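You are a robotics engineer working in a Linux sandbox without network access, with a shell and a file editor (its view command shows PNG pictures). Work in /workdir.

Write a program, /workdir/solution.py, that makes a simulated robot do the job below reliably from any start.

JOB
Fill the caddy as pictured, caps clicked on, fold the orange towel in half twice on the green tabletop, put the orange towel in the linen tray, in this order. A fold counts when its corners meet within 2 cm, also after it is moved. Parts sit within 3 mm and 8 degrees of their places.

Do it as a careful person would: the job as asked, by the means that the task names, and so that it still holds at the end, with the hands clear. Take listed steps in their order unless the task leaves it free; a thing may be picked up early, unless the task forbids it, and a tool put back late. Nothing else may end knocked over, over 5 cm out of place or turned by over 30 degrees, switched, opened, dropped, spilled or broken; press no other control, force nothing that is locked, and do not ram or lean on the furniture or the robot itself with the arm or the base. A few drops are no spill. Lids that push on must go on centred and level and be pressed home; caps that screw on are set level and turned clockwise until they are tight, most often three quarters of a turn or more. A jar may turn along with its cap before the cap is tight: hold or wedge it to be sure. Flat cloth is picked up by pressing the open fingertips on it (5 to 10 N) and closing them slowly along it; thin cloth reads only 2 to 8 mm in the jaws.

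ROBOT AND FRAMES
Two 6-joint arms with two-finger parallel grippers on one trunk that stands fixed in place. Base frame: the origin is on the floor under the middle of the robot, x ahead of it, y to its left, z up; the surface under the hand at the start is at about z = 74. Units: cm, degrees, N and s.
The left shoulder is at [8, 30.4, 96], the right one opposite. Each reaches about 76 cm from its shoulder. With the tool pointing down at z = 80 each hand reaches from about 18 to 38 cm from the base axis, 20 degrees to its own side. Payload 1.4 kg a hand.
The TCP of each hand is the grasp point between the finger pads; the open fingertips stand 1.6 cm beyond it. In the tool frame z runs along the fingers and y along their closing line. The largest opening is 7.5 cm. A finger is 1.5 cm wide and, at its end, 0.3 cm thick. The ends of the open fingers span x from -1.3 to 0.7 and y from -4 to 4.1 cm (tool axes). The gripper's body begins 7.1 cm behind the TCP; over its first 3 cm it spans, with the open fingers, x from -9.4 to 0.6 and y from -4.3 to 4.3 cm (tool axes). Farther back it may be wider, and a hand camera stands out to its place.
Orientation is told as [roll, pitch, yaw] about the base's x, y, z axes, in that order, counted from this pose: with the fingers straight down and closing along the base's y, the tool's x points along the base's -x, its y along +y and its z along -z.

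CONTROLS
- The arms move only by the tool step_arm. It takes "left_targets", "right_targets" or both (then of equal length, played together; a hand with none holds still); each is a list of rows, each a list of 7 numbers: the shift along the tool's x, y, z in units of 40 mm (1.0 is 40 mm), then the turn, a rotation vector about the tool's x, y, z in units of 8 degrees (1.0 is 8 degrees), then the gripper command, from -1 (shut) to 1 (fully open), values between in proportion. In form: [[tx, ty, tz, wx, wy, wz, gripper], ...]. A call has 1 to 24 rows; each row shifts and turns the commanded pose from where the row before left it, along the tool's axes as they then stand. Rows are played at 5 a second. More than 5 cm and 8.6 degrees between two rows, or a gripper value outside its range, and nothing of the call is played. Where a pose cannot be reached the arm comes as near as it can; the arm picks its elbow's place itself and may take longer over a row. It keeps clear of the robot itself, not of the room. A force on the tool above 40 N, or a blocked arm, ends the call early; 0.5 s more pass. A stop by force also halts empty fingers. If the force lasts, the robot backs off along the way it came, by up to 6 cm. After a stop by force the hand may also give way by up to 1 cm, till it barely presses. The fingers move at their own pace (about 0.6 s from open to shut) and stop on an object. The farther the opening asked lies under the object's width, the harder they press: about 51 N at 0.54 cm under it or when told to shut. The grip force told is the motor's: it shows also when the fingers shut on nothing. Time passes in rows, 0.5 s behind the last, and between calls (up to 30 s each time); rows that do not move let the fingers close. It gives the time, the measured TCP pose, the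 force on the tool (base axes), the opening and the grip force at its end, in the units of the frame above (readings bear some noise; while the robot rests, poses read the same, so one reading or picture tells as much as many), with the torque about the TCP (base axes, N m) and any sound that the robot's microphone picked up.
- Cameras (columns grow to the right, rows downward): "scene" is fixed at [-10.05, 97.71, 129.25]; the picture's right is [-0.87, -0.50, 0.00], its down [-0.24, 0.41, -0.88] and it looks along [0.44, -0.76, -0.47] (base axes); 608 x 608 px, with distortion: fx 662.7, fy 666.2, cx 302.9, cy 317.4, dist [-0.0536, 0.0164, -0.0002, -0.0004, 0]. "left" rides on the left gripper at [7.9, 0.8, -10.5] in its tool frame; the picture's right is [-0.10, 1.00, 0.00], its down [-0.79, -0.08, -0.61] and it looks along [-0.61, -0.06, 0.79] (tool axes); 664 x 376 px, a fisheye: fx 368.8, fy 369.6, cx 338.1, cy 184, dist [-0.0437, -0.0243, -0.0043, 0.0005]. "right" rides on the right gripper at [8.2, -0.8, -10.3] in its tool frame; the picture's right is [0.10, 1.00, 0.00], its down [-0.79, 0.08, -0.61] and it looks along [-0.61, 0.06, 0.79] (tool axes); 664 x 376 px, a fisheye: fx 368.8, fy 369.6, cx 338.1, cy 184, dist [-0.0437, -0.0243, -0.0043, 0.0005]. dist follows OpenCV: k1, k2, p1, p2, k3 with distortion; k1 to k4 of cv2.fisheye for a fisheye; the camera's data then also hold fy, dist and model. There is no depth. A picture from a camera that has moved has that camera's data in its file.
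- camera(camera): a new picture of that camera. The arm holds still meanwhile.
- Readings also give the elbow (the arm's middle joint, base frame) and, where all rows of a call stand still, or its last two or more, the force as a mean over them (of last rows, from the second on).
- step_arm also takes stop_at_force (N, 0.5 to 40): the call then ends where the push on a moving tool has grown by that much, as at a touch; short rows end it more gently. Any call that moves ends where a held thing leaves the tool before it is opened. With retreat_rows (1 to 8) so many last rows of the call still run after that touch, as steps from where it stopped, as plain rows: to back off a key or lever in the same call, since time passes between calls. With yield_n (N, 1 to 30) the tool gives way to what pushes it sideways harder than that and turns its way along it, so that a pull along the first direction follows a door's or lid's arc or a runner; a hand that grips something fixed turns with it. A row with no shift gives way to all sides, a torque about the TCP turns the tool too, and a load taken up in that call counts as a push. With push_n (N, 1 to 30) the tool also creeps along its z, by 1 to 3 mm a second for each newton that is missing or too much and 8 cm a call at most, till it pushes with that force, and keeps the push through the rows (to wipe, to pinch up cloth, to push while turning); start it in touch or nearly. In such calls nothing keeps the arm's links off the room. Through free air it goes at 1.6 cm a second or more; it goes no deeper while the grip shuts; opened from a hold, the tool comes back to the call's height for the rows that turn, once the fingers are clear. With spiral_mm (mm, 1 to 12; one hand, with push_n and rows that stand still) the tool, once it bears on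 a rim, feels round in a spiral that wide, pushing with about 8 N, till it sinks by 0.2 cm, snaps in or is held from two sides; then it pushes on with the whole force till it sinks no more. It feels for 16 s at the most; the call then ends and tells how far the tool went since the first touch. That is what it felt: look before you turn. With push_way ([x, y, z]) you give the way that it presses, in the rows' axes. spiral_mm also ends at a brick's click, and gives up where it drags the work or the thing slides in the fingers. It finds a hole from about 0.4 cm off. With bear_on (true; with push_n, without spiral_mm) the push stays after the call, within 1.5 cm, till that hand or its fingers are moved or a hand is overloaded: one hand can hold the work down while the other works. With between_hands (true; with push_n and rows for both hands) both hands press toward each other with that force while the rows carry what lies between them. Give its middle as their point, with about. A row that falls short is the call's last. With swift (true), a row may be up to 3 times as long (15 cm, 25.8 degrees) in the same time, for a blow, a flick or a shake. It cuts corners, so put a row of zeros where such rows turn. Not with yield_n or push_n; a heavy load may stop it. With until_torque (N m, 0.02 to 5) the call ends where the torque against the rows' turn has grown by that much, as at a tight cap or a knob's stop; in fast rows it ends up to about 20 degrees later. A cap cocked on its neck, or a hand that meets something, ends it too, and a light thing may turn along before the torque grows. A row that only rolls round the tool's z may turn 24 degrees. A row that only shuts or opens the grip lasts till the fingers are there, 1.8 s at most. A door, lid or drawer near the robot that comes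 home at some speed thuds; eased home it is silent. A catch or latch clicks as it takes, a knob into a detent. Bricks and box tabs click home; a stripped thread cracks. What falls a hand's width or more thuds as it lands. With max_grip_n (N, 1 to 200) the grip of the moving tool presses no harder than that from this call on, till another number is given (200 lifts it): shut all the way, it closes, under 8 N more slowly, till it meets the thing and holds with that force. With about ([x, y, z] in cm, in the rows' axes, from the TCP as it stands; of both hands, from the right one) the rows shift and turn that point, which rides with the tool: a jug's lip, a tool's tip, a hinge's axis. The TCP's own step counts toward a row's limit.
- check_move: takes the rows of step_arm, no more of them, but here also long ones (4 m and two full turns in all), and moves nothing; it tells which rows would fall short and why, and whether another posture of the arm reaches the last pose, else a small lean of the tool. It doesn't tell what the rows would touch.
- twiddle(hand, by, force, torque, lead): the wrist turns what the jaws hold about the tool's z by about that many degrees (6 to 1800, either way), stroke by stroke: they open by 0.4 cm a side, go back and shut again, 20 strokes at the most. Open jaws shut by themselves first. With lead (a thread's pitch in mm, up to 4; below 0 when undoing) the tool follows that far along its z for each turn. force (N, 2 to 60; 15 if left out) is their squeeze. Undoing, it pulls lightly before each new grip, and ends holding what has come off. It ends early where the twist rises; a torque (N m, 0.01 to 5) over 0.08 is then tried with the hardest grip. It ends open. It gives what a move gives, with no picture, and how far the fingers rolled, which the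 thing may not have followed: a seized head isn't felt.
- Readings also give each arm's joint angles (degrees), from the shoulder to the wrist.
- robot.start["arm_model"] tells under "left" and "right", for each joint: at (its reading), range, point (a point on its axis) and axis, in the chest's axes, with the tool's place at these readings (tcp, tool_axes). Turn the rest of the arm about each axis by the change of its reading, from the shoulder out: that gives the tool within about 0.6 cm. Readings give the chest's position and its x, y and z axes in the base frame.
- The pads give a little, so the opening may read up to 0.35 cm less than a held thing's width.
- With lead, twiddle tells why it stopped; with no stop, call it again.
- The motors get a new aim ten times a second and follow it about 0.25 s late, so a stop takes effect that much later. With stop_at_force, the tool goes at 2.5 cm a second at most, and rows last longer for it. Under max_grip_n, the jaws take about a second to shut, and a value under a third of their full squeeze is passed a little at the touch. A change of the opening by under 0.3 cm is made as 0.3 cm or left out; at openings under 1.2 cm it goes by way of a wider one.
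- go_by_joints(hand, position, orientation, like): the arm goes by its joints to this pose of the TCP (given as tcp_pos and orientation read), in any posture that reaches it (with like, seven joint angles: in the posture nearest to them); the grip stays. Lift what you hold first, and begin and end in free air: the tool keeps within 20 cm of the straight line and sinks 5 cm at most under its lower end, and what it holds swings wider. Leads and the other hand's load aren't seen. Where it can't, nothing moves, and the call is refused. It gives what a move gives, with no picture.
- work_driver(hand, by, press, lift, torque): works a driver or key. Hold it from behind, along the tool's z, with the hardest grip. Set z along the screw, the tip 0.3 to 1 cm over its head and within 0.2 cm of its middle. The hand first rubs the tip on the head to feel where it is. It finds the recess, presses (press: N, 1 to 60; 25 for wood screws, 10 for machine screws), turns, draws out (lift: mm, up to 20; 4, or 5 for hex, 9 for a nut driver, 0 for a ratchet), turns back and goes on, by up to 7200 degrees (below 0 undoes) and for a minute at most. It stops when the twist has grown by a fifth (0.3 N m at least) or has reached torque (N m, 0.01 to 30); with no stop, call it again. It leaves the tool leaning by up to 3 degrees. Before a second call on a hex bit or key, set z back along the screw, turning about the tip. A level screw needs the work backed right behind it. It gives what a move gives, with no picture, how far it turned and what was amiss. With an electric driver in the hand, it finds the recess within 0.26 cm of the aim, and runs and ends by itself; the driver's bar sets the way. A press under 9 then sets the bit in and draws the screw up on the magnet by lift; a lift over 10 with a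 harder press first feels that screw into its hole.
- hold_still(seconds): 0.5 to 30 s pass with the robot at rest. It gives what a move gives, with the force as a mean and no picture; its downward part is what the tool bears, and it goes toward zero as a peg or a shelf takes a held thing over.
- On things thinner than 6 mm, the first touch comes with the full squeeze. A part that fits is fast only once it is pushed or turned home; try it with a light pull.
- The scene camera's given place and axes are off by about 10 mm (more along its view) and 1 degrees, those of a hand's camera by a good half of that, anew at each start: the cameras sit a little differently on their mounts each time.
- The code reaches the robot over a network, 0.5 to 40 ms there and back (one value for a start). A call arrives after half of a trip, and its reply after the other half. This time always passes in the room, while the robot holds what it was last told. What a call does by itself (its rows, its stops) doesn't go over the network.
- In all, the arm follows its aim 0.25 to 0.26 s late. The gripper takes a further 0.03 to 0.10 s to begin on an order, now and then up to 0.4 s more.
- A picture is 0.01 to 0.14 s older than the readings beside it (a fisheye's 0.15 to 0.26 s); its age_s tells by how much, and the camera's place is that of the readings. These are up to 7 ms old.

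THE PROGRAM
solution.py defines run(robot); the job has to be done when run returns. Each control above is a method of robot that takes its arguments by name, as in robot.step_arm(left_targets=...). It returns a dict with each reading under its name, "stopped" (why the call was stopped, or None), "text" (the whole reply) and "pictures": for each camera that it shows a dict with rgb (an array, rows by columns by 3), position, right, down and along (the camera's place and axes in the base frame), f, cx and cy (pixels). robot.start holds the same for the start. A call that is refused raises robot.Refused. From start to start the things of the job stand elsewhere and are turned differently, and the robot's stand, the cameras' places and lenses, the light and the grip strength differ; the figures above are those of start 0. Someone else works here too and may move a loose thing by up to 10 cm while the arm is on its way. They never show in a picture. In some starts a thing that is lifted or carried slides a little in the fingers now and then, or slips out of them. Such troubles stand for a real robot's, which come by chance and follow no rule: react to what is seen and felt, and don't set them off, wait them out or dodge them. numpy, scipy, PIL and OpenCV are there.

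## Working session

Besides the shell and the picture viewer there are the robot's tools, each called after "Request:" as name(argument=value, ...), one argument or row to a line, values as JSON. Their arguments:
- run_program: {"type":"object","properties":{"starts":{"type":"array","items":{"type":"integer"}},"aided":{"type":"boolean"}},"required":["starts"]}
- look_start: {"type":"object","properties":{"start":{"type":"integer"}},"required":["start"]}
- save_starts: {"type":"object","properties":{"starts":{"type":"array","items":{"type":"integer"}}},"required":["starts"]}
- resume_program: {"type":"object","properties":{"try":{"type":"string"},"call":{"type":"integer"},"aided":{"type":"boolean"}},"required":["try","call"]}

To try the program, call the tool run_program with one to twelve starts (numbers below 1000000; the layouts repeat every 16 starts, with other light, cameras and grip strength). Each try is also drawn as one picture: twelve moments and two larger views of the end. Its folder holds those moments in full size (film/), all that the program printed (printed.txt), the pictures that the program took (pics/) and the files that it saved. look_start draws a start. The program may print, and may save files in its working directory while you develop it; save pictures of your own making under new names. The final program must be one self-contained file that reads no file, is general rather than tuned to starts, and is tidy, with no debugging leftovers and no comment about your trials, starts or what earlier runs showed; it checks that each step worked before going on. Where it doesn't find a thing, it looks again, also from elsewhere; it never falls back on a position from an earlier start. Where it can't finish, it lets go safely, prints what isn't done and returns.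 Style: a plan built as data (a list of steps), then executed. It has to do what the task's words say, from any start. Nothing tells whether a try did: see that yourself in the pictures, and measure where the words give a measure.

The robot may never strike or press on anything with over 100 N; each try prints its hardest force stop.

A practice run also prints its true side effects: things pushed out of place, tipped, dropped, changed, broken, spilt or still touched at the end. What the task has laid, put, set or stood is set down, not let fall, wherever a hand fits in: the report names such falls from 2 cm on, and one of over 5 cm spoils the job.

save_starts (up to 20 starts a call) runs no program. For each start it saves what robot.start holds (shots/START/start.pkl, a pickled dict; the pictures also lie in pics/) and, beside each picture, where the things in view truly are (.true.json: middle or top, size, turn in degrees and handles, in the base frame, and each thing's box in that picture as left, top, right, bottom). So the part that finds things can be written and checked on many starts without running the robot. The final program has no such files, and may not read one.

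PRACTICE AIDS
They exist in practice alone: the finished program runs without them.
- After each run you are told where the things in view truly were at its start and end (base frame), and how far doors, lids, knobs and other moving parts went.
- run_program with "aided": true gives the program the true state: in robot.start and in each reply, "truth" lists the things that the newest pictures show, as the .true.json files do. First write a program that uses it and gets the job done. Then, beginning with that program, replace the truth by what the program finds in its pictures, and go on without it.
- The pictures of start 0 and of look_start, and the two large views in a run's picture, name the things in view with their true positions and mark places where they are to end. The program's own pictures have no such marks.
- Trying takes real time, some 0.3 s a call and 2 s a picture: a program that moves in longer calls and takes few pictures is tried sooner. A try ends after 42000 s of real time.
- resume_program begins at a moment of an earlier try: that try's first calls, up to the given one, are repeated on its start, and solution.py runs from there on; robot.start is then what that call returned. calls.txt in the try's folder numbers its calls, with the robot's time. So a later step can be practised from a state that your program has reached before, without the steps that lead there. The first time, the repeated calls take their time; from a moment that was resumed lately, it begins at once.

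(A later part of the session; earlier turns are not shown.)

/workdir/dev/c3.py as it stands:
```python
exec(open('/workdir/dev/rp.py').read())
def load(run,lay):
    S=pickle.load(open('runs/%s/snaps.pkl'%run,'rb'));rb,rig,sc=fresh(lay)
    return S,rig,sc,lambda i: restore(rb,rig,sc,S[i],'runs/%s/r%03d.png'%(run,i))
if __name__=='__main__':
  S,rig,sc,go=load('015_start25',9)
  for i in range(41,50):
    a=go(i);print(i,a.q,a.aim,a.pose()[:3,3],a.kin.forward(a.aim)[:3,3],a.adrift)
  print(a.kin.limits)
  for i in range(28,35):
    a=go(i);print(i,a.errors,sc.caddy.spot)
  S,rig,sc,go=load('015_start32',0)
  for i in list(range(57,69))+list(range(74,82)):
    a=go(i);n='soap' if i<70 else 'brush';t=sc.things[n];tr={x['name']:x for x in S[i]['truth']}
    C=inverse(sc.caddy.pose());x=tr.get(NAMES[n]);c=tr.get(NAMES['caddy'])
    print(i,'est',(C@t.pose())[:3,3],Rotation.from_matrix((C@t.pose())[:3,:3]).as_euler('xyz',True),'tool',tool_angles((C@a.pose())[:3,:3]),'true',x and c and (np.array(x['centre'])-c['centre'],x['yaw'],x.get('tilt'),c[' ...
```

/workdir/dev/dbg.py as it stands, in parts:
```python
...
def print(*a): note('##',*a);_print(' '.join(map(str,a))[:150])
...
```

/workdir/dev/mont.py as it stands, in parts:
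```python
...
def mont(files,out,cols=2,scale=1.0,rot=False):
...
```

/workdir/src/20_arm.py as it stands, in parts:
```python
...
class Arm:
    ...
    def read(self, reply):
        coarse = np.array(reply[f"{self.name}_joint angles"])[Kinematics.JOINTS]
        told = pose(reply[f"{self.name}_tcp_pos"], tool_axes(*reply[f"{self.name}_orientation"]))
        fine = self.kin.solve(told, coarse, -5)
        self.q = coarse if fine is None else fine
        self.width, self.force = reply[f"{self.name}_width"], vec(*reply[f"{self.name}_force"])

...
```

```bash
cd /workdir && python3 dev/sum.py 018
```

```text
runs/018_start19 blue bottle ok, green bottle ok, pink bottle ok, blue cap ok, green cap ok, pink cap ok, 
  soap OK
      [53] took 4.96 [1.87 0.34 1.07] [ -0.07 -15.28 2.02] [ -0. -15. -0.2] [-0.01 0.03 -0.15]
      [57] peck [-0.2 0. 0. ] [0.28 0.07 1.64] [1.34 0.07 1.46] seen [1.26 0.12 1.3 ] 3.5 [-5.6 -0.3 9.7]
      [59] peck [-0.35 -0.1 0. ] [ 0.33 -0.01 1.77] [ 1.22 -0.02 1.64] seen [1.28 0.06 1.65] 3.8 [-6.5 -1.6 9.2]
      [61] peck [-0.5 0.1 0. ] [-0.01 0.12 1.53] [1.21 0.13 1.45] seen [1.26 0.2 1.47] 3.3 [-5.2 0. 8.4]
      [63] peck [-0.5 0. 0. ] [0.05 0.06 1.58] [1.16 0.14 1.4 ] seen [1.17 0.19 1.32] 4.3 [-3.7 -0.6 9.5]
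      [65] peck [-0.5 -0.22 0. ] [-0.18 -0.2 1.16] [ 0.22 -0.22 1.01] seen [ 0.19 -0.19 1.02] 1.8 [-2.8 -0.1 9. ]
      [67] peck [-0.5 0.22 0. ] [-0.14 0.28 1.34] [0.46 0.33 1.2 ] seen [0.43 0.39 1.18] 2.3 [-6.4 -1.5 9.1]
      [69] peck [-0.5 0. 0. ] [-0.54 -0.08 1.34] [0.64 0.15 1.1 ] seen [0.59 0.11 1.05] 2.7 [-2.5 -0.6 5.9]
      [69] ## soap: it does not go in
      [73] took 4.96 [1.89 0.34 1.87] [ -0.14 -15.05 2.72] [ 0. -15. -0.21] [-0.15 0.04 -0.15]
      [77] peck [-0.2 0. 0. ] [-0.23 0.09 1.12] [ 0.02 -0.03 0.01] seen [0.03 0.03 0.04] 1.5 [-1.6 0.8 3.3]
      [78] check [-0.01 0.04 -0.15] 1.0 [ 1. -0.01 -0.02] False
, 
  brush OK
      [80] ASTRAY ["left hand out of reach, approached as far as the arm can: row 2 (row 2: the arm would meet the robot's body; short by 0.5 cm and 0.0 de
      [80] ## brush: the arm did not follow
      [83] took 2.36 [2.67 1.27 2.29] [ 0.64 29.91 -54.67] [ 0. 30. -90.22] [-0. -0. -0.03]
      [87] peck [-0.2 0. 0. ] [-0.13 -0.02 1.36] [-0.11 0.01 0.21] seen [-0.1 0.04 0.19] 0.4 [-4.5 1.4 2.7]
      [90] check failed
      [90] TRUE rel [-3.3 -5. 0.4] 0 caddy [50.1 26.6 75.7]
, mug ok, coin ok
runs/018_start25 
  blue bottle OK
      [5] took 3.64 [4.11 3.03 0.46] [ -0.32 -34.65 6.5 ] [ -0. -35. -0.25] [ 0.06 0.14 -0.11]
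      [9] peck [0. 0. 0.] [0.34 0.05 3.52] [0.52 0.36 2.31] seen [0.34 0.37 2.42] 0.6 [-5. -0.5 2.8]
      [11] peck [ 0. -0.1 0. ] [ 0.3 -0.08 3.27] [0.48 0.01 1.65] seen [ 0.36 -0.03 1.61] 0.3 [-1.2 0.3 0.9]
      [12] check [-0.25 0.03 0.19] 0.3 [ 1. -0. 0.] False
      [12] TRUE rel [3.3 7.2 4.2] 0 caddy [60. 31.5 75.7]
, 
  green bottle OK
      [15] took 3.64 [4.14 1.45 0.36] [ -0.15 -30.22 0.14] [ -0. -30. -0.01] [-0.06 0.08 -0.3 ]
      [19] peck [0. 0. 0.] [0.25 0.04 3.41] [-0.11 0.1 0.7 ] seen [ 0.17 -0.04 0.72] 1.1 [-0.7 0.3 -0.3]
      [20] check [-0.62 -0.01 0.03] 2.8 [ 1. -0. -0.05] False
      [20] ## green bottle: it sits askew
      [23] took 3.71 [1.5 1.52 0.68] [ -4.69 -37.46 40.88] [ -0. -35. 0.04] [ 0.12 0.08 -0.14]
      [27] peck [0. 0. 0.] [0.23 0.02 3.28] [-0.6 0.12 0.48] seen [-0.71 0.06 0.49] 1.2 [-3.1 0.3 0.5]
      [28] check [-0.16 0.03 0.06] 0.1 [ 1. -0. -0.] False
      [28] TRUE rel [3.3 1.1 4.2] 0 caddy [60. 31.5 75.7]
, pink bottle ok, 
  blue cap OK
      [39] took 2.62 [3.32 2.57 0.47] [ -0.12 -34.62 17.9 ] [ 0. -35. -0.15] [ 0.05 0.08 -0.06]
      [43] peck [0. 0. 0.] [-0.57 0.01 1.51] [0.42 0.22 0.95] seen [0.59 0.15 1.02] 1.6 [4.3 1.6 1.2]
      [45] peck [-0.15 -0.1 0. ] [-0.72 -0.16 1.55] [ 0.23 -0. 0.47] seen [ 0.33 -0.08 0.5 ] 1.2 [3.7 0.8 0.3]
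      [46] check [ 0.19 -0.05 -0.15] 1.2 [ 1. -0.02 0.02] True
      [46] TRUE rel [0. 0. 5.] 0 caddy [60. 31.5 75.7]
, 
  green cap OK
      [49] took 2.62 [3.1 2.57 0.43] [ 0.74 -35.65 9.86] [ 0. -35. -0.04] [ 0.01 -0.09 -0.22]
      [53] peck [0. 0. 0.] [-0.45 -0.05 1.76] [0.46 0.07 1.07] seen [0.53 0.13 1.02] 1.8 [0.4 1.5 3.5]
      [55] peck [-0.15 -0.1 0. ] [-0.71 -0.24 1.82] [0.16 0.05 0.27] seen [ 0.21 -0.03 0.22] 0.7 [-0.7 0.2 3. ]
      [56] check [ 0.25 0.02 -0.2 ] 1.2 [ 1. -0.03 0.02] True
      [56] TRUE rel [0. 0. 5.] 0 caddy [60. 31.5 75.7]
, pink cap ok, soap ok, 
  brush OK
      [75] took 2.38 [3.52 0.86 1.59] [ -8.22 -25.22 -21.34] [ -8. -25. 88.62] [ 0.03 0.13 -0.28]
      [76] ## brush: the left hand cannot reach [58.6 25.1 80.8]
      [80] took 2.35 [5.44 0.6 1.67] [ 8.51 -25.89 -21.91] [ 8. -25. -91.41] [ 0.5 -0.06 -0.41]
      [84] peck [-0.2 0. 0. ] [0.03 0.1 1.72] [0.11 0.06 0.83] seen [0.15 0.29 0.72] 1.9 [4.5 0.6 0.6]
      [86] peck [-0.2 -0.1 0. ] [-0.22 -0.04 0.71] [-0.04 -0.02 0.36] seen [-0.06 0. 0.31] 0.2 [-1.8 1.7 5.1]
      [89] check failed
      [89] TRUE rel [-3.3 -5.1 0.4] 0 caddy [60. 31.5 75.7]
, mug ok, coin ok
runs/018_start28 blue bottle ok, green bottle ok, pink bottle ok, 
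  blue cap OK
      [49] took 2.59 [1.38 2.63 0.51] [ -0.22 -10.16 -79.33] [ 0. -10. 0.06] [-0.08 0.05 -0.15]
      [53] peck [0. 0. 0.] [-0.34 -0.03 1.92] [ 0.25 -0.07 0.56] seen [ 0.33 -0.07 0.58] 1.1 [-1.3 -0.6 0.3]
      [55] peck [ 0. -0.1 0. ] [-0.33 -0.1 1.95] [ 0.19 -0.1 0.47] seen [ 0.26 -0.12 0.52] 0.8 [-0.7 0.2 0.9]
      [56] check [-0.02 -0.03 -0.07] 0.4 [ 1. -0.01 -0. ] True
      [56] TRUE rel [0. 0. 5.] 0 caddy [49.9 21.5 75.7]
, green cap ok, pink cap ok, 
  soap OK
      [75] took 4.93 [2.06 0.4 1.31] [ 0.06 -19.85 92. ] [ 0. -20. 0.62] [ 0.02 -0.09 -0.05]
      [79] peck [-0.2 0. 0. ] [-0.23 -0.01 1.13] [-0.06 0.01 0.61] seen [-0.04 -0. 0.65] 1.2 [-2.1 0.2 6. ]
      [81] peck [-0.2 -0.1 0. ] [-0.06 -0.05 0.99] [ 0.26 -0.08 0.94] seen [ 0.22 -0.08 0.91] 0.7 [0.3 1. 7.5]
      [83] peck [-0.2 0.1 0. ] [-0.27 0.01 1.2 ] [-0.1 0.07 0.63] seen [-0.1 0.1 0.65] 1.3 [-2.5 -0.6 5.1]
      [85] peck [-0.2 0. 0. ] [-0.3 -0.08 1.16] [ 0.51 -0.1 1.01] seen [ 0.57 -0.09 0.98] 1.2 [-6.4 2.2 6.4]
      [87] peck [-0.35 -0.22 0. ] [-0.34 -0.13 1.07] [ 0.04 -0.06 0.81] seen [ 0. -0.02 0.77] 0.9 [-1.9 -0.7 6.5]
      [89] peck [-0.35 0.22 0. ] [-0.45 0.24 1.07] [-0.33 0.22 0.91] seen [-0.36 0.22 0.9 ] 0.3 [-5.6 -1. 7. ]
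      [91] peck [-0.35 0. 0. ] [-0.34 0.14 1.15] [-0.18 -0.02 0.24] seen [-0.23 -0. 0.21] 0.4 [-2.5 1.4 3.2]
      [92] check [-0.18 -0.02 0. ] 1.8 [ 1. -0.01 -0.03] False
      [92] TRUE rel [-3.3 1.6 0.2] 0 caddy [49.9 21.5 75.7]
, 
  brush OK
      [95] took 2.34 [6.06 0.67 1.56] [ 8.38 -19.38 -5.9 ] [ 8. -20. -89.35] [-0.39 -0.27 -0.21]
      [99] peck [-0.2 0. 0. ] [-0.18 -0.02 1.08] [-0.1 -0.11 0.59] seen [-0.1 -0.07 0.62] 0.8 [-2.2 0.9 3.6]
      [101] peck [-0.2 -0.1 0. ] [-0.12 -0.03 1.2 ] [ 0.03 -0.1 0.69] seen [-0.04 -0.05 0.62] 0.4 [-1.9 1.3 4.8]
      [103] peck [-0.2 0.1 0. ] [-0.18 0.05 1.11] [-0.11 0.05 0.87] seen [-0.21 0.06 0.82] 0.4 [-0.6 -0.9 4.6]
      [105] peck [-0.2 0. 0. ] [-0.22 0. 1.35] [-0.22 -0.02 0.9 ] seen [-0.28 0.02 0.88] 0.5 [-5.5 1.2 7.3]
      [107] peck [-0.2 -0.22 0. ] [ 0.18 -0.3 1.09] [ 0.26 -0.4 0.91] seen [ 0.19 -0.34 0.87] 1.0 [ 1. -0.5 6.5]
      [109] peck [-0.2 0.22 0. ] [-0.21 0.37 1.07] [-0.06 0.32 0.68] seen [-0.08 0.38 0.71] 0.2 [ 0.3 -0.6 5.1]
      [111] peck [-0.2 0. 0. ] [-0.15 0.07 1.15] [-0.06 -0.01 0.78] seen [-0.07 -0.04 0.74] 0.5 [0.5 0.3 7.6]
      [111] ## brush: it does not go in
      [115] took 2.38 [5.81 0.86 1.72] [ -8.22 -24.72 -6.74] [ -8. -25. 90.47] [-0.29 0.15 -0.24]
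      [119] peck [-0.2 0. 0. ] [-0.17 -0.01 1.22] [-0.13 0.01 0.65] seen [-0.14 0.03 0.67] 0.4 [-3.8 -0.1 4.2]
      [121] peck [-0.2 -0.1 0. ] [-0.24 -0.09 1.02] [-0.11 -0.16 0.76] seen [-0.15 -0.08 0.76] 0.3 [ 1. -1.1 4.6]
, mug ok, coin ok
runs/018_start32 blue bottle ok, green bottle ok, pink bottle ok, blue cap ok, green cap ok, pink cap ok, 
  soap OK
      [68] took 4.97 [3.18 0.4 0.9 ] [ 0.51 -19.87 0.77] [ 0. -20. -0.96] [-0.1 -0.07 -0.29]
      [72] peck [-0.2 0. 0. ] [-0.14 -0.04 1.14] [1.02 0.49 0.9 ] seen [1.27 0.44 0.98] 2.9 [-1.7 -0.6 6.2]
      [74] peck [-0.35 -0.1 0. ] [-0.36 -0.03 1.06] [1.02 0.27 0.93] seen [1.12 0.3 1.06] 2.4 [-5.4 -1.2 5.7]
      [76] peck [-0.5 0.1 0. ] [-0.57 0.21 1.11] [0.83 0.34 0.98] seen [0.91 0.31 1.07] 2.2 [-5.8 -2.7 8.3]
      [78] peck [-0.5 0. 0. ] [-0.59 -0.01 1.13] [0.22 0.2 0.77] seen [0.17 0.16 0.77] 1.8 [-3.4 -0.1 8.7]
      [80] peck [-0.5 -0.22 0. ] [-0.49 -0.21 1.19] [ 0.09 -0.13 0.91] seen [ 0.1 -0.23 0.94] 1.4 [-2. -0.1 9.9]
      [82] peck [-0.5 0.22 0. ] [-0.5 0.27 1.29] [0.11 0.53 0.9 ] seen [0.13 0.56 0.92] 1.2 [-2.8 1.2 9.7]
      [84] peck [-0.5 0. 0. ] [-0.54 0.04 1.28] [0.13 0.19 0.53] seen [0.15 0.13 0.56] 1.5 [-3.5 -0.5 6.7]
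      [85] check [-0. 0.1 -0.03] 0.5 [ 1. -0.01 -0.01] False
      [85] TRUE rel [-3.1 1.8 0.2] 0 caddy [45. 36.5 75.7]
, 
  brush BAD
      [88] took 6.32 [4.34 0.25 1.76] [ 0.63 -19.59 -58.9 ] [ 0. -20. -0.95] [-0.22 -0.52 0.1 ]
      [92] peck [-0.2 0. 0. ] [-0.19 0.1 1.25] [0.1 0.07 0.59] seen [0.16 0.09 0.63] 1.5 [-2. 0.5 7.2]
      [94] peck [-0.2 -0.1 0. ] [-0.25 -0.08 0.92] [-0.11 -0.07 0.6 ] seen [-0.24 -0.06 0.69] 0.5 [-3.2 0. 6. ]
      [96] peck [-0.2 0.1 0. ] [-0.16 0.12 0.97] [0.13 0.11 0.73] seen [0.18 0.11 0.78] 0.8 [-5.8 -0.8 9.7]
      [98] peck [-0.2 0. 0. ] [-0.14 -0.04 1.01] [0.15 0.1 0.73] seen [0.18 0.08 0.75] 1.0 [-2.5 -1.3 9. ]
      [100] peck [-0.2 -0.22 0. ] [-0.33 -0.17 1.06] [-0.1 -0.2 0.72] seen [-0.1 -0.2 0.75] 0.4 [-5. 0.8 11.4]
      [102] peck [-0.2 0.22 0. ] [-0.15 0.19 1.23] [0.04 0.21 0.52] seen [0.1 0.2 0.56] 0.4 [-3.4 -0.3 8.8]
      [105] check failed
      [105] TRUE rel [-3.2 -4.9 0.8] 8 caddy [45. 36.5 75.7]
, 
  mug OK
      [106] ## mug: it does not show where it was
      [108] ## mug: it has been moved
      [109] ## mug: it has been moved
      [112] took 4.86 [1.46 1.45 0.32] [ -0.21 -14.86 -14.08] [ -0. -15. 0.] [-0.03 0.05 -0.03]
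      [116] peck [0. 0. 0.] [0.22 0.1 2.07] [0.19 0.15 0.15] seen [0.21 0.09 0.17] 0.3 [-1.7 0.3 2.2]
      [117] check [ 0.25 0.06 -0.16] 1.7 [1. 0.02 0.03] False
      [117] TRUE rel [-3. 7.8 2.6] 0 caddy [45. 36.5 75.7]
, coin ok
```

```bash
cd /workdir && cat > dev/c7.py <<'E'
exec(open('/workdir/dev/c3.py').read().split("if __name__")[0])
ims=[]
for run,lay,ids in(('018_start32',0,(84,92)),('018_start28',12,(79,99)),('018_start19',3,(57,87))):
  S,rig,sc,go=load(run,lay)
  for i in ids:
    im=cv2.imread('runs/%s/r%03d.png'%(run,i))[::-1,::-1];ims.append(cv2.resize(im[90:330,170:490],None,fx=2,fy=2,interpolation=cv2.INTER_CUBIC))
    tr={x['name']:x for x in S[i]['truth']};c=tr['shower caddy']
    print(run,i,[(n,(np.array(tr[n]['centre'])-c['centre']).round(1),tr[n]['yaw'],tr[n]['tilt'],tr[n]['foot_top_z']) for n in('guest soap','small nail brush') if n in tr and abs(tr[n]['centre'][0]-c['centre'][0])<6],c['yaw'])
mont(ims,'v/a.png',2,1)
E
python3 dev/c7.py
```

```text
018_start32 84 [('guest soap', array([-3.1,  1.8,  0.8]), -89.0, 4, [75.3, 77.8])] -90.0
018_start32 92 [('guest soap', array([-3.1,  1.8,  0.2]), -90.0, 0, [74.8, 77.0]), ('small nail brush', array([-3.1, -5. ,  1.1]), 90.0, 2, [75.4, 78.1])] -90.0
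018_start28 79 [('guest soap', array([-3.2,  1.6,  0.8]), 90.0, 2, [75.3, 77.7])] -90.0
018_start28 99 [('guest soap', array([-3.3,  1.6,  0.2]), 90.0, 0, [74.8, 77.0]), ('small nail brush', array([-3.3, -5. ,  1. ]), 90.0, 1, [75.4, 78.0])] -90.0
018_start19 57 [('guest soap', array([-1.9,  1.7,  1.3]), -89.0, 4, [76.0, 78.5])] -90.0
018_start19 87 [('guest soap', array([-3.2,  1.6,  0.2]), -90.0, 0, [74.8, 77.0]), ('small nail brush', array([-3.2, -5. ,  0.5]), -90.0, 1, [74.9, 77.5])] -90.0
```

View /workdir/v/a.png

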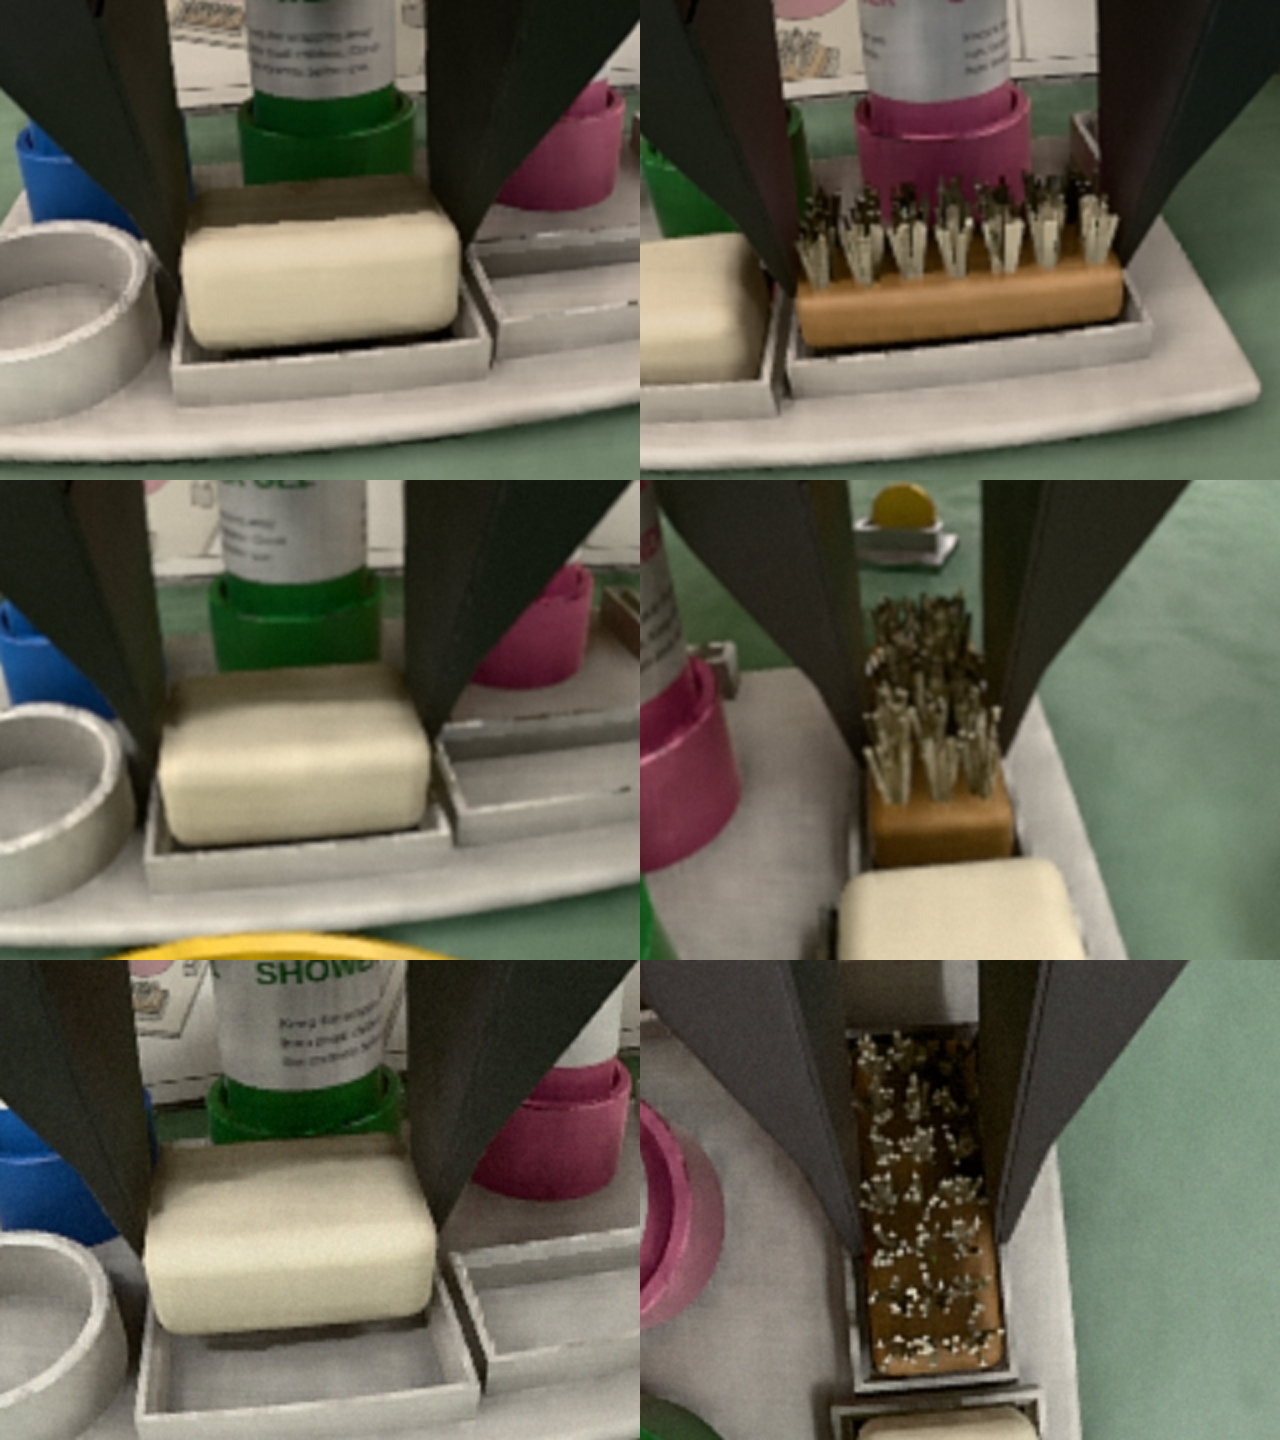

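```bash
cd /workdir && ls . src dev runs && wc -l src/* && cat src/10_geometry.py src/20_arm.py
```

```text
.:
dev
pics
runs
shots
solution.py
src
start0
truth_all.py
v

dev:
a1.py
a10.py
a11.py
a12.py
a13.py
a14.py
a15.py
a16.py
a17.py
a18.py
a19.py
a2.py
a20.py
a21.py
a22.py
a23.py
a24.py
a3.py
a4.py
a5.py
a6.py
a7.py
a8.py
a9.py
b1.py
b2.py
b3.py
b4.py
base0.py
build.sh
c1.py
c2.py
c3.py
c4.py
c5.py
c6.py
c7.py
dbg.py
e1.py
e10.py
e11.py
e12.py
e2.py
e3.py
e4.py
e5.py
e6.py
e7.py
e8.py
e9.py
ed.py
mont.py
reach.py
rig0.py
rp.py
sfm.py
sum.py
vt.py

runs:
002_start13
003_start13
004_start0
005_start13
006_start0
007_start13
008_start7
009_start16
010_start17
011_start23
012_start23
013_start24
014_start25
014_start32
015_start25
015_start32
016_start19
016_start25
016_start28
016_start32
017_start19
018_start19
018_start25
018_start28
018_start32

src:
10_geometry.py
20_arm.py
30_vision.py
35_things.py
40_scene.py
50_reach.py
60_parts.py
  133 src/10_geometry.py
  344 src/20_arm.py
  305 src/30_vision.py
  100 src/35_things.py
  243 src/40_scene.py
  138 src/50_reach.py
  298 src/60_parts.py
 1561 total
import copy
import functools
import itertools
import math
from collections import namedtuple

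import cv2
import numpy as np
from scipy import ndimage
from scipy.optimize import lsq_linear
from scipy.spatial import ConvexHull
from scipy.spatial.transform import Rotation

TABLE_Z = 74.0
UP = np.array([0.0, 0.0, 1.0])
HANDS = ("left", "right")
TOOL_DOWN = np.diag([-1.0, 1.0, -1.0])


class Trouble(Exception):
    """A step did not work out."""


class Stopped(Trouble):
    """The robot ended a move early."""


# ---------------------------------------------------------------- geometry

def vec(*values):
    return np.array(values, float)


def unit(v):
    return v / np.maximum(np.linalg.norm(v, axis=-1, keepdims=True), 1e-9)


def norm(v):
    return float(np.linalg.norm(v))


def cross(a, b):
    return a[..., [1, 2, 0]] * b[..., [2, 0, 1]] - a[..., [2, 0, 1]] * b[..., [1, 2, 0]]


def squared(R):
    return Rotation.from_matrix(R).as_matrix()


def rot(rotvec):
    return cv2.Rodrigues(np.asarray(rotvec, float))[0]


def rotvec(R):
    return Rotation.from_matrix(R).as_rotvec()


def wrap(angle, period=360.0):
    return (angle + period / 2) % period - period / 2


def bearing(v):
    return math.degrees(math.atan2(v[1], v[0]))


def heading(degrees):
    return vec(math.cos(math.radians(degrees)), math.sin(math.radians(degrees)), 0.0)


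def turn_z(degrees):
    return rot(UP * math.radians(degrees))


def tool_axes(roll=0.0, pitch=0.0, yaw=0.0):
    return Rotation.from_euler("xyz", [roll, pitch, yaw], degrees=True).as_matrix() @ TOOL_DOWN


def tool_angles(R):
    return Rotation.from_matrix(R @ TOOL_DOWN.T).as_euler("xyz", degrees=True)


def pose(position=(0, 0, 0), R=None):
    T = np.eye(4)
    T[:3, 3] = position
    if R is not None:
        T[:3, :3] = R
    return T


def inverse(T):
    return pose(-T[:3, :3].T @ T[:3, 3], T[:3, :3].T)


def apply(T, points):
    return np.asarray(points, float) @ T[:3, :3].T + T[:3, 3]


def shifted(T, shift):
    return pose(T[:3, 3] + shift, T[:3, :3])


def nudged(T, step):
    """T after a shift and a turn about its origin, both in the outer frame."""
    return pose(T[:3, 3] + step[:3], rot(step[3:]) @ T[:3, :3])


def difference(A, B):
    """The step that takes pose B to pose A."""
    return np.r_[A[:3, 3] - B[:3, 3], rotvec(A[:3, :3] @ B[:3, :3].T)]


def blend(A, B, share):
    return nudged(A, share * difference(B, A))


def steps_between(A, B, step):
    gap = difference(B, A)
    return max(1, math.ceil(norm(gap[:3]) / step), math.ceil(math.degrees(norm(gap[3:])) / min(6.5, 3 * step)))


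def lattice(x, y, z, spacing=1.2):
    axes = [np.linspace(low, high, 1 + math.ceil((high - low) / spacing)) for low, high in (x, y, z)]
    return np.stack(np.meshgrid(*axes), axis=-1).reshape(-1, 3)


def camera_pose(picture):
    return pose(picture["position"], squared(np.array([picture["right"], picture["down"], picture["along"]]).T))


def tilt_of(T):
    return math.degrees(math.acos(np.clip(T[2, 2], -1, 1)))



# ---------------------------------------------------------------- arms

WIDEST = 7.5
PAD = vec(-0.12, 0.0, 0.9)
HAND_BODY = np.vstack([lattice((-10, 1), (-4.3, 4.3), (-6.8, -6.8)), lattice((-10, 1), (-4.3, 4.3), (-9, -9), 2.2),
                       lattice((-7, -1), (-2.9, 2.9), (-20, -11), 3), lattice((7.8, 10.6), (-2, 2), (-13, -10.2), 1.5),
                       lattice((0, 8), (-1, 1), (-12.5, -12.5), 2), lattice((-8, 1), (-6.2, 6.2), (-7.1, -7.1), 3.1)])


def from_trunk(points):
    """How far points keep from the platform and the columns that the arms stand on."""
    x, y, z = points[:, 0], np.abs(points[:, 1]), points[:, 2]
    platform = np.linalg.norm(np.maximum([x - 15.5, y - 45, z - 85], 0), axis=0)
    column = np.maximum(np.hypot(x - 7, y - 30.4) - 5.2, z - 104)
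    return min(platform.min(), column.min())


class Kinematics:
    """One arm's joints as the robot describes them."""

    JOINTS = [0, 1, 3, 4, 5, 6]
    STRAIGHTEST = 19.0

    def __init__(self, model, chest):
        self.zero = np.array(model["at"])[self.JOINTS]
        self.limits = np.array(model["range"], float)[self.JOINTS]
        self.limits[2, 0] = self.STRAIGHTEST
        self.points = np.array(model["point"])[self.JOINTS] + chest
        self.axes = unit(np.array(model["axis"])[self.JOINTS])
        self.tool = pose(np.array(model["tcp"]) + chest, squared(np.array(model["tool_axes"]).T))

    def chain(self, q):
        """The tool's pose, and each joint's point and axis."""
        R, t = np.eye(3), np.zeros(3)
        points, axes = np.empty((6, 3)), np.empty((6, 3))
        for i in range(6):
            points[i], axes[i] = R @ self.points[i] + t, R @ self.axes[i]
            R = R @ rot(self.axes[i] * math.radians(q[i] - self.zero[i]))
            t = points[i] - R @ self.points[i]
        return pose(t, R) @ self.tool, points, axes

    def forward(self, q):
        return self.chain(q)[0]

    def levers(self, q, point):
        """How a point riding with the tool moves, in cm for each radian of each joint."""
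        T, points, axes = self.chain(q)
        return cross(axes, apply(T, point) - points).T

    def weight_torques(self, q):
        """Roughly what the arm's own weight puts on each joint, in N m."""
        T, points, axes = self.chain(q)
        middles = np.array([points[0], (points[1] + points[2]) / 2, (points[2] + points[3]) / 2,
                            (points[3] + points[4]) / 2, points[5], apply(T, (-4, 0, -9))])
        weights = np.triu(np.tile(vec(0, 12, 10, 4.5, 4, 7), (6, 1)))
        arms = weights @ middles - weights.sum(axis=1, keepdims=True) * points
        return np.einsum("ij,ij->i", cross(arms, -UP), axes) / 100

    def solve(self, T, near, margin=0.0):
        """Joint angles for a tool pose, or None where it is out of reach."""
        low, high = self.limits[:, 0] + margin, self.limits[:, 1] - margin
        low[2] += 2 * margin
        q = np.clip(np.array(near, float), low, high)
        for _ in range(30):
            now, points, axes = self.chain(q)
            miss = np.r_[T[:3, 3] - now[:3, 3], 20 * cv2.Rodrigues(T[:3, :3] @ now[:3, :3].T)[0].ravel()]
            if norm(miss) < 0.004:
                return q
            J = np.vstack([cross(axes, now[:3, 3] - points).T, 20 * axes.T])
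            step = np.degrees(np.linalg.solve(J.T @ J + 0.3 * np.eye(6), J.T @ miss))
            moved = np.clip(q + step * min(1.0, 30 / np.abs(step).max()), low, high)
            if np.abs(moved - q).max() < 1e-3 + 0.05 * min(np.abs(step).max(), 30):
                break
            q = moved
        return None


class Arm:
    """An arm's readings and commands, and how its true pose differs from them.

    errors holds the camera's slip on its mount (6), the joints' offsets (6), their flex under
    weight (3) and further offsets that hold only near the present posture (6).
    """

    ERRORS = np.r_[np.zeros(12), 0.04, 0.06, 0.45, np.zeros(6)]
    SPREADS = vec(0.6, 0.5, 0.6, 0.6, 0.6, 0.6, 0.7, 1.2, 1.2, 2.2, 2.2, 2.2, 0.06, 0.1, 0.25,
                  0.15, 0.15, 0.2, 0.4, 0.4, 0.4)
    SLACK = vec(0.14, 0.08, 0.05, 0, 0.03, 0)
    STIFFNESS = vec(80, 80, 80, 10.5, 10.5, 10.5)
    WORTH_TURNING = vec(0.5, 1.3, 0.9, 0.5, 0.12, 1.5)

    def __init__(self, name, start):
        self.name, self.side = name, 1 if name == "left" else -1
        self.kin = Kinematics(start["arm_model"][name], vec(*start["chest position"]))
        self.errors = self.ERRORS.copy()
        self.lag = np.outer([-1, 0, 1], [0.2, 0.8, 0.55, 0.45, 0.3, 0.35])
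        self.read(start)
        self.mount = inverse(self.kin.forward(self.q)) @ camera_pose(start["pictures"][name])
        self.opening, self.travelled, self.adrift = WIDEST, 0.0, True
        self.restart(self.q)

    def restart(self, aim):
        self.aim, self.goal = aim.copy(), aim.copy()
        self.way, self.lead, self.push = np.zeros(6, int), np.zeros(6), np.zeros(3)

    def read(self, reply):
        coarse = np.array(reply[f"{self.name}_joint angles"])[Kinematics.JOINTS]
        told = pose(reply[f"{self.name}_tcp_pos"], tool_axes(*reply[f"{self.name}_orientation"]))
        fine = self.kin.solve(told, coarse, -5)
        self.q = coarse if fine is None else fine
        self.width, self.force = reply[f"{self.name}_width"], vec(*reply[f"{self.name}_force"])

    def bend(self, q, errors):
        return errors[6:12] + errors[15:] + np.r_[0, errors[12:15], errors[14], 0] * self.kin.weight_torques(q)

    def pose_at(self, q, errors=None):
        return self.kin.forward(q + self.bend(q, self.errors if errors is None else errors))

    def pose(self, errors=None):
        """Where the tool truly is."""
        return self.pose_at(self.here, errors)

    @property
    def here(self):
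        return self.q - self.SLACK * self.way

    def camera(self, errors=None):
        errors = self.errors if errors is None else errors
        return self.pose(errors) @ nudged(np.eye(4), np.r_[errors[:3], np.radians(errors[3:6])]) @ self.mount

    def joints_for(self, T, near=None, margin=0.0):
        """The readings at which the tool is truly at T, or None."""
        if near is None:
            turn = -bearing(T[:3, 3] - self.kin.points[0])
            near = vec(turn, 20, 85, 65, 90, wrap(turn + bearing(-T[:3, 0])))
        true = self.kin.solve(T, near, -5)
        if true is None:
            return None
        q = true - self.bend(true - self.bend(true, self.errors), self.errors)
        inside = (q >= self.kin.limits[:, 0] + margin).all() and (q <= self.kin.limits[:, 1] - margin).all()
        return q if inside and q[2] >= Kinematics.STRAIGHTEST + 4 * margin else None

    def reaches(self, *poses, margin=2.5):
        for T in poses:
            q = self.joints_for(T, margin=margin)
            if q is None or from_trunk(apply(self.kin.forward(q), HAND_BODY)) < 0.5:
                return False
        return True

    def along(self, poses, start=None):
        """Joint angles for a run of poses."""
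        path = [self.here if start is None else start]
        for T in poses:
            path.append(self.joints_for(T, path[-1], -1.0))
            if path[-1] is None:
                raise Trouble(f"the {self.name} hand cannot reach {T[:3, 3].round(1)}")
        return path[1:]

    def line(self, T, step=3.0, start=None):
        """A straight path to T, from here or from the end of another path."""
        first = self.pose() if start is None else self.pose_at(start)
        count = steps_between(first, T, step)
        return self.along([blend(first, T, (i + 1) / count) for i in range(count)], start)

    def swing(self, T, start=None):
        """A path to T on which all joints turn evenly."""
        start = self.here if start is None else start
        end = self.joints_for(T)
        if end is None:
            raise Trouble(f"the {self.name} hand cannot reach {T[:3, 3].round(1)}")
        count = max(steps_between(self.pose_at(start), T, 3.6), math.ceil(np.abs(end - start).max() / 9))
        return [start + (end - start) * (i + 1) / count for i in range(count)]

    def creep(self, T, point, step):
        """A short path that brings a point of the tool to its place at T.

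        A joint that turns back jumps, so none does for a small gain: the tool leans a little instead.
        """
        start, goal = self.here, self.along([T])[0]
        need = goal - start
        held = (need * self.way < 0) & (np.abs(need) < self.WORTH_TURNING)
        low, high = np.where(held & (self.way > 0), -1e-4, -60.0), np.where(held & (self.way < 0), 1e-4, 60.0)
        _, _, axes = self.kin.chain(goal)
        J = np.vstack([self.kin.levers(goal, point) * [[1], [1], [0.6]], 3.0 * axes.T])
        change = lsq_linear(J, J @ need, (low, high)).x
        change[(change * self.way < 0) & (np.abs(change) < 0.12)] = 0
        count = steps_between(self.pose(), T, step)
        return [start + change * (i + 1) / count for i in range(count)]

    def aims(self, path, push):
        """Where to aim the joints along a path: ahead by their friction, and by their spring for a push."""
        aims, before, aim = [], self.here, self.aim
        for q, pushing in zip(path, np.linspace(self.push, push, len(path) + 1)[1:]):
            moving = np.abs(q - before) > 0.025
            way = np.where(moving, np.sign(q - before), self.way).astype(int)
            self.lead = np.where(way == self.way, self.lead, self.lag[way + 1, range(6)])
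            spring = np.degrees(pushing @ self.kin.levers(q, PAD) / 100 / self.STIFFNESS)
            wanted = q + self.SLACK * way + self.lead + spring
            aim = wanted if pushing.any() or self.push.any() else np.where(moving, wanted, aim)
            aims.append(np.clip(aim, self.kin.limits[:, 0] + 0.3, self.kin.limits[:, 1] - 0.3))
            self.way, self.push, self.goal, before = way, pushing, q, np.where(moving, q, before)
        return aims

    def astray(self):
        """Whether the tool stands far from where it was sent."""
        gap = difference(self.kin.forward(self.goal), self.kin.forward(self.q))
        return norm(gap[:3]) > 4.0 or math.degrees(norm(gap[3:])) > 14

    def rows_needed(self, old, new):
        for parts in itertools.count(1):
            poses = [self.kin.forward(q) for q in np.linspace(old, new, parts + 1)]
            gaps = [difference(b, a) for a, b in zip(poses, poses[1:])]
            if all(norm(gap[:3]) < 4.6 and math.degrees(norm(gap[3:])) < 8.0 for gap in gaps):
                return parts

    def row(self, aim, opening):
        step = difference(inverse(self.kin.forward(self.aim)) @ self.kin.forward(aim), np.eye(4))
        self.aim, self.opening = aim, opening
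        return np.r_[step[:3] / 4, np.degrees(step[3:]) / 8, np.clip(2 * opening / WIDEST - 1, -1, 1)].tolist()

    def learn_lag(self, moved):
        """Note how far each joint has stayed behind its aim."""
        seen, usual = self.aim - self.q, self.lag[self.way + 1, range(6)]
        self.lead = np.clip(seen, usual - 0.9, usual + 0.9)
        for joint in np.flatnonzero((np.abs(moved) > 1.5) & (self.way != 0)):
            self.lag[self.way[joint] + 1, joint] += 0.12 * (self.lead[joint] - usual[joint])


class Rig:
    """Moves the robot."""

    def __init__(self, robot):
        self.robot, self.heard = robot, ""
        self.arms = self.left, self.right = [Arm(name, robot.start) for name in HANDS]

    def take(self, reply):
        self.heard += str(reply.get("heard") or "")
        for arm in self.arms:
            before = arm.q
            arm.read(reply)
            arm.travelled += norm(arm.q - before)

    def settle(self, arm):
        """In free air, give an arm whose aim is unknown a known one again, about where it stands."""
        for shift in ((0, 0, 0), (0, 0, 2), (-3, 0, 0), (2, 0, -1)):
            T = shifted(arm.kin.forward(arm.q), shift)
            aim = arm.kin.solve(T, arm.q, 0.3)
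            if aim is None or not arm.adrift:
                continue
            try:
                reply = self.robot.go_by_joints(hand=arm.name, position=T[:3, 3].tolist(),
                                                orientation=tool_angles(T[:3, :3]).tolist(),
                                                like=np.insert(aim, 2, 0.0).tolist())
            except self.robot.Refused as refusal:
                note("refused", refusal)
                continue
            self.take(reply)
            arm.adrift = bool(reply["stopped"])
            arm.restart(arm.q if arm.adrift else aim)

    def send(self, rows, **options):
        """Play each arm's rows. After an early stop the arms are aimed at where they stand."""
        count = len(next(iter(rows.values())))
        for first in range(0, count, 24):
            reply = self.robot.step_arm(**{f"{arm.name}_targets": rows[arm][first:first + 24] for arm in rows}, **options)
            self.take(reply)
            astray = "out of reach" in reply["text"] or (first + 24 >= count and any(arm.astray() for arm in rows))
            if astray:
                note("ASTRAY", [line for line in reply["text"].splitlines() if "reach" in line], [arm.aim - arm.q for arm in rows])
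            if reply["stopped"] or astray:
                for arm in rows:
                    arm.restart(arm.q)
                    arm.adrift = True
                raise Stopped(reply["stopped"] or "the arm did not follow")

    def play(self, paths, opening=None, push=(0, 0, 0), rest=0, **options):
        """Run the arms along their paths, while the jaws go to an opening and the push grows to a force."""
        count = max(len(path) for path in paths.values())
        began = {arm: arm.q for arm in paths}
        plans = {}
        for arm, path in paths.items():
            aims = arm.aims(list(path) + [path[-1]] * (count - len(path)), vec(*push))
            openings = np.linspace(arm.opening, arm.opening if opening is None else opening, count + 1)[1:]
            plans[arm] = list(zip(aims, openings))
        rows = {arm: [] for arm in paths}
        for i in range(count + rest):
            steps = {arm: (arm.aim, *plan[min(i, count - 1)]) for arm, plan in plans.items()}
            parts = max(arm.rows_needed(old, aim) for arm, (old, aim, _) in steps.items())
            for arm, (old, aim, width) in steps.items():
                rows[arm] += [arm.row(old + (aim - old) * (k + 1) / parts, width) for k in range(parts)]
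        self.send(rows, **options)
        for arm in paths:
            if not arm.push.any():
                arm.learn_lag(arm.q - began[arm])

    def move(self, arm, T, step=3.0, **options):
        self.play({arm: arm.line(T, step)}, **options)

    def set_jaws(self, arms, opening, rows=1, rest=1, **options):
        """Open or shut the jaws with the aims left as they are."""
        widths = {arm: [*np.linspace(arm.opening, opening, rows + 1)[1:], *[opening] * rest] for arm in arms}
        self.send({arm: [arm.row(arm.aim, width) for width in widths[arm]] for arm in arms}, **options)

    def creep(self, arm, T, point=PAD, step=0.4, **options):
        self.play({arm: arm.creep(T, point, step)}, **options)

    def trim(self, arm, T, point=PAD, within=0.1, tries=2):
        """Work off what friction has left of the way to T."""
        for _ in range(tries):
            if norm((apply(T, point) - apply(arm.pose(), point)) * (1, 1, 0.4)) > within:
                self.creep(arm, T, point)

    def rise(self, arm, level):
        """Lift the hand to a level, straight up at first."""
        now = arm.pose()
        if now[2, 3] < level - 0.5:
            path = arm.line(self.raised(arm, now, min(level, now[2, 3] + 5)), 2.0)
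            self.play({arm: path + arm.line(self.raised(arm, now, level), 3.0, path[-1])})
        self.settle(arm)

    def travel(self, arm, T, level=90.0, opening=None, rest=2):
        """Go to T with the TCP no lower than the level on the way across."""
        if arm.adrift:
            self.rise(arm, level)
        now, path = arm.pose(), []
        if now[2, 3] < level - 0.5:
            path = arm.line(self.raised(arm, now, level))
        over = self.raised(arm, T, level)
        path += arm.swing(over, path[-1] if path else None)
        if over[2, 3] > T[2, 3]:
            path += arm.line(T, 2.5, path[-1])
        self.play({arm: path}, opening, rest=rest)

    @staticmethod
    def raised(arm, T, level):
        """A pose that the arm reaches straight above T, drawn in and leant if need be."""
        high = shifted(T, max(0.0, level - T[2, 3]) * UP)
        outward = unit((T[:3, 3] - arm.kin.points[0]) * (1, 1, 0))
        for lean in range(0, 40, 4):
            leant = nudged(high, np.r_[0, 0, 0, math.radians(lean) * cross(outward, UP)])
            if arm.reaches(leant, margin=2.0):
                return leant
        return high
```

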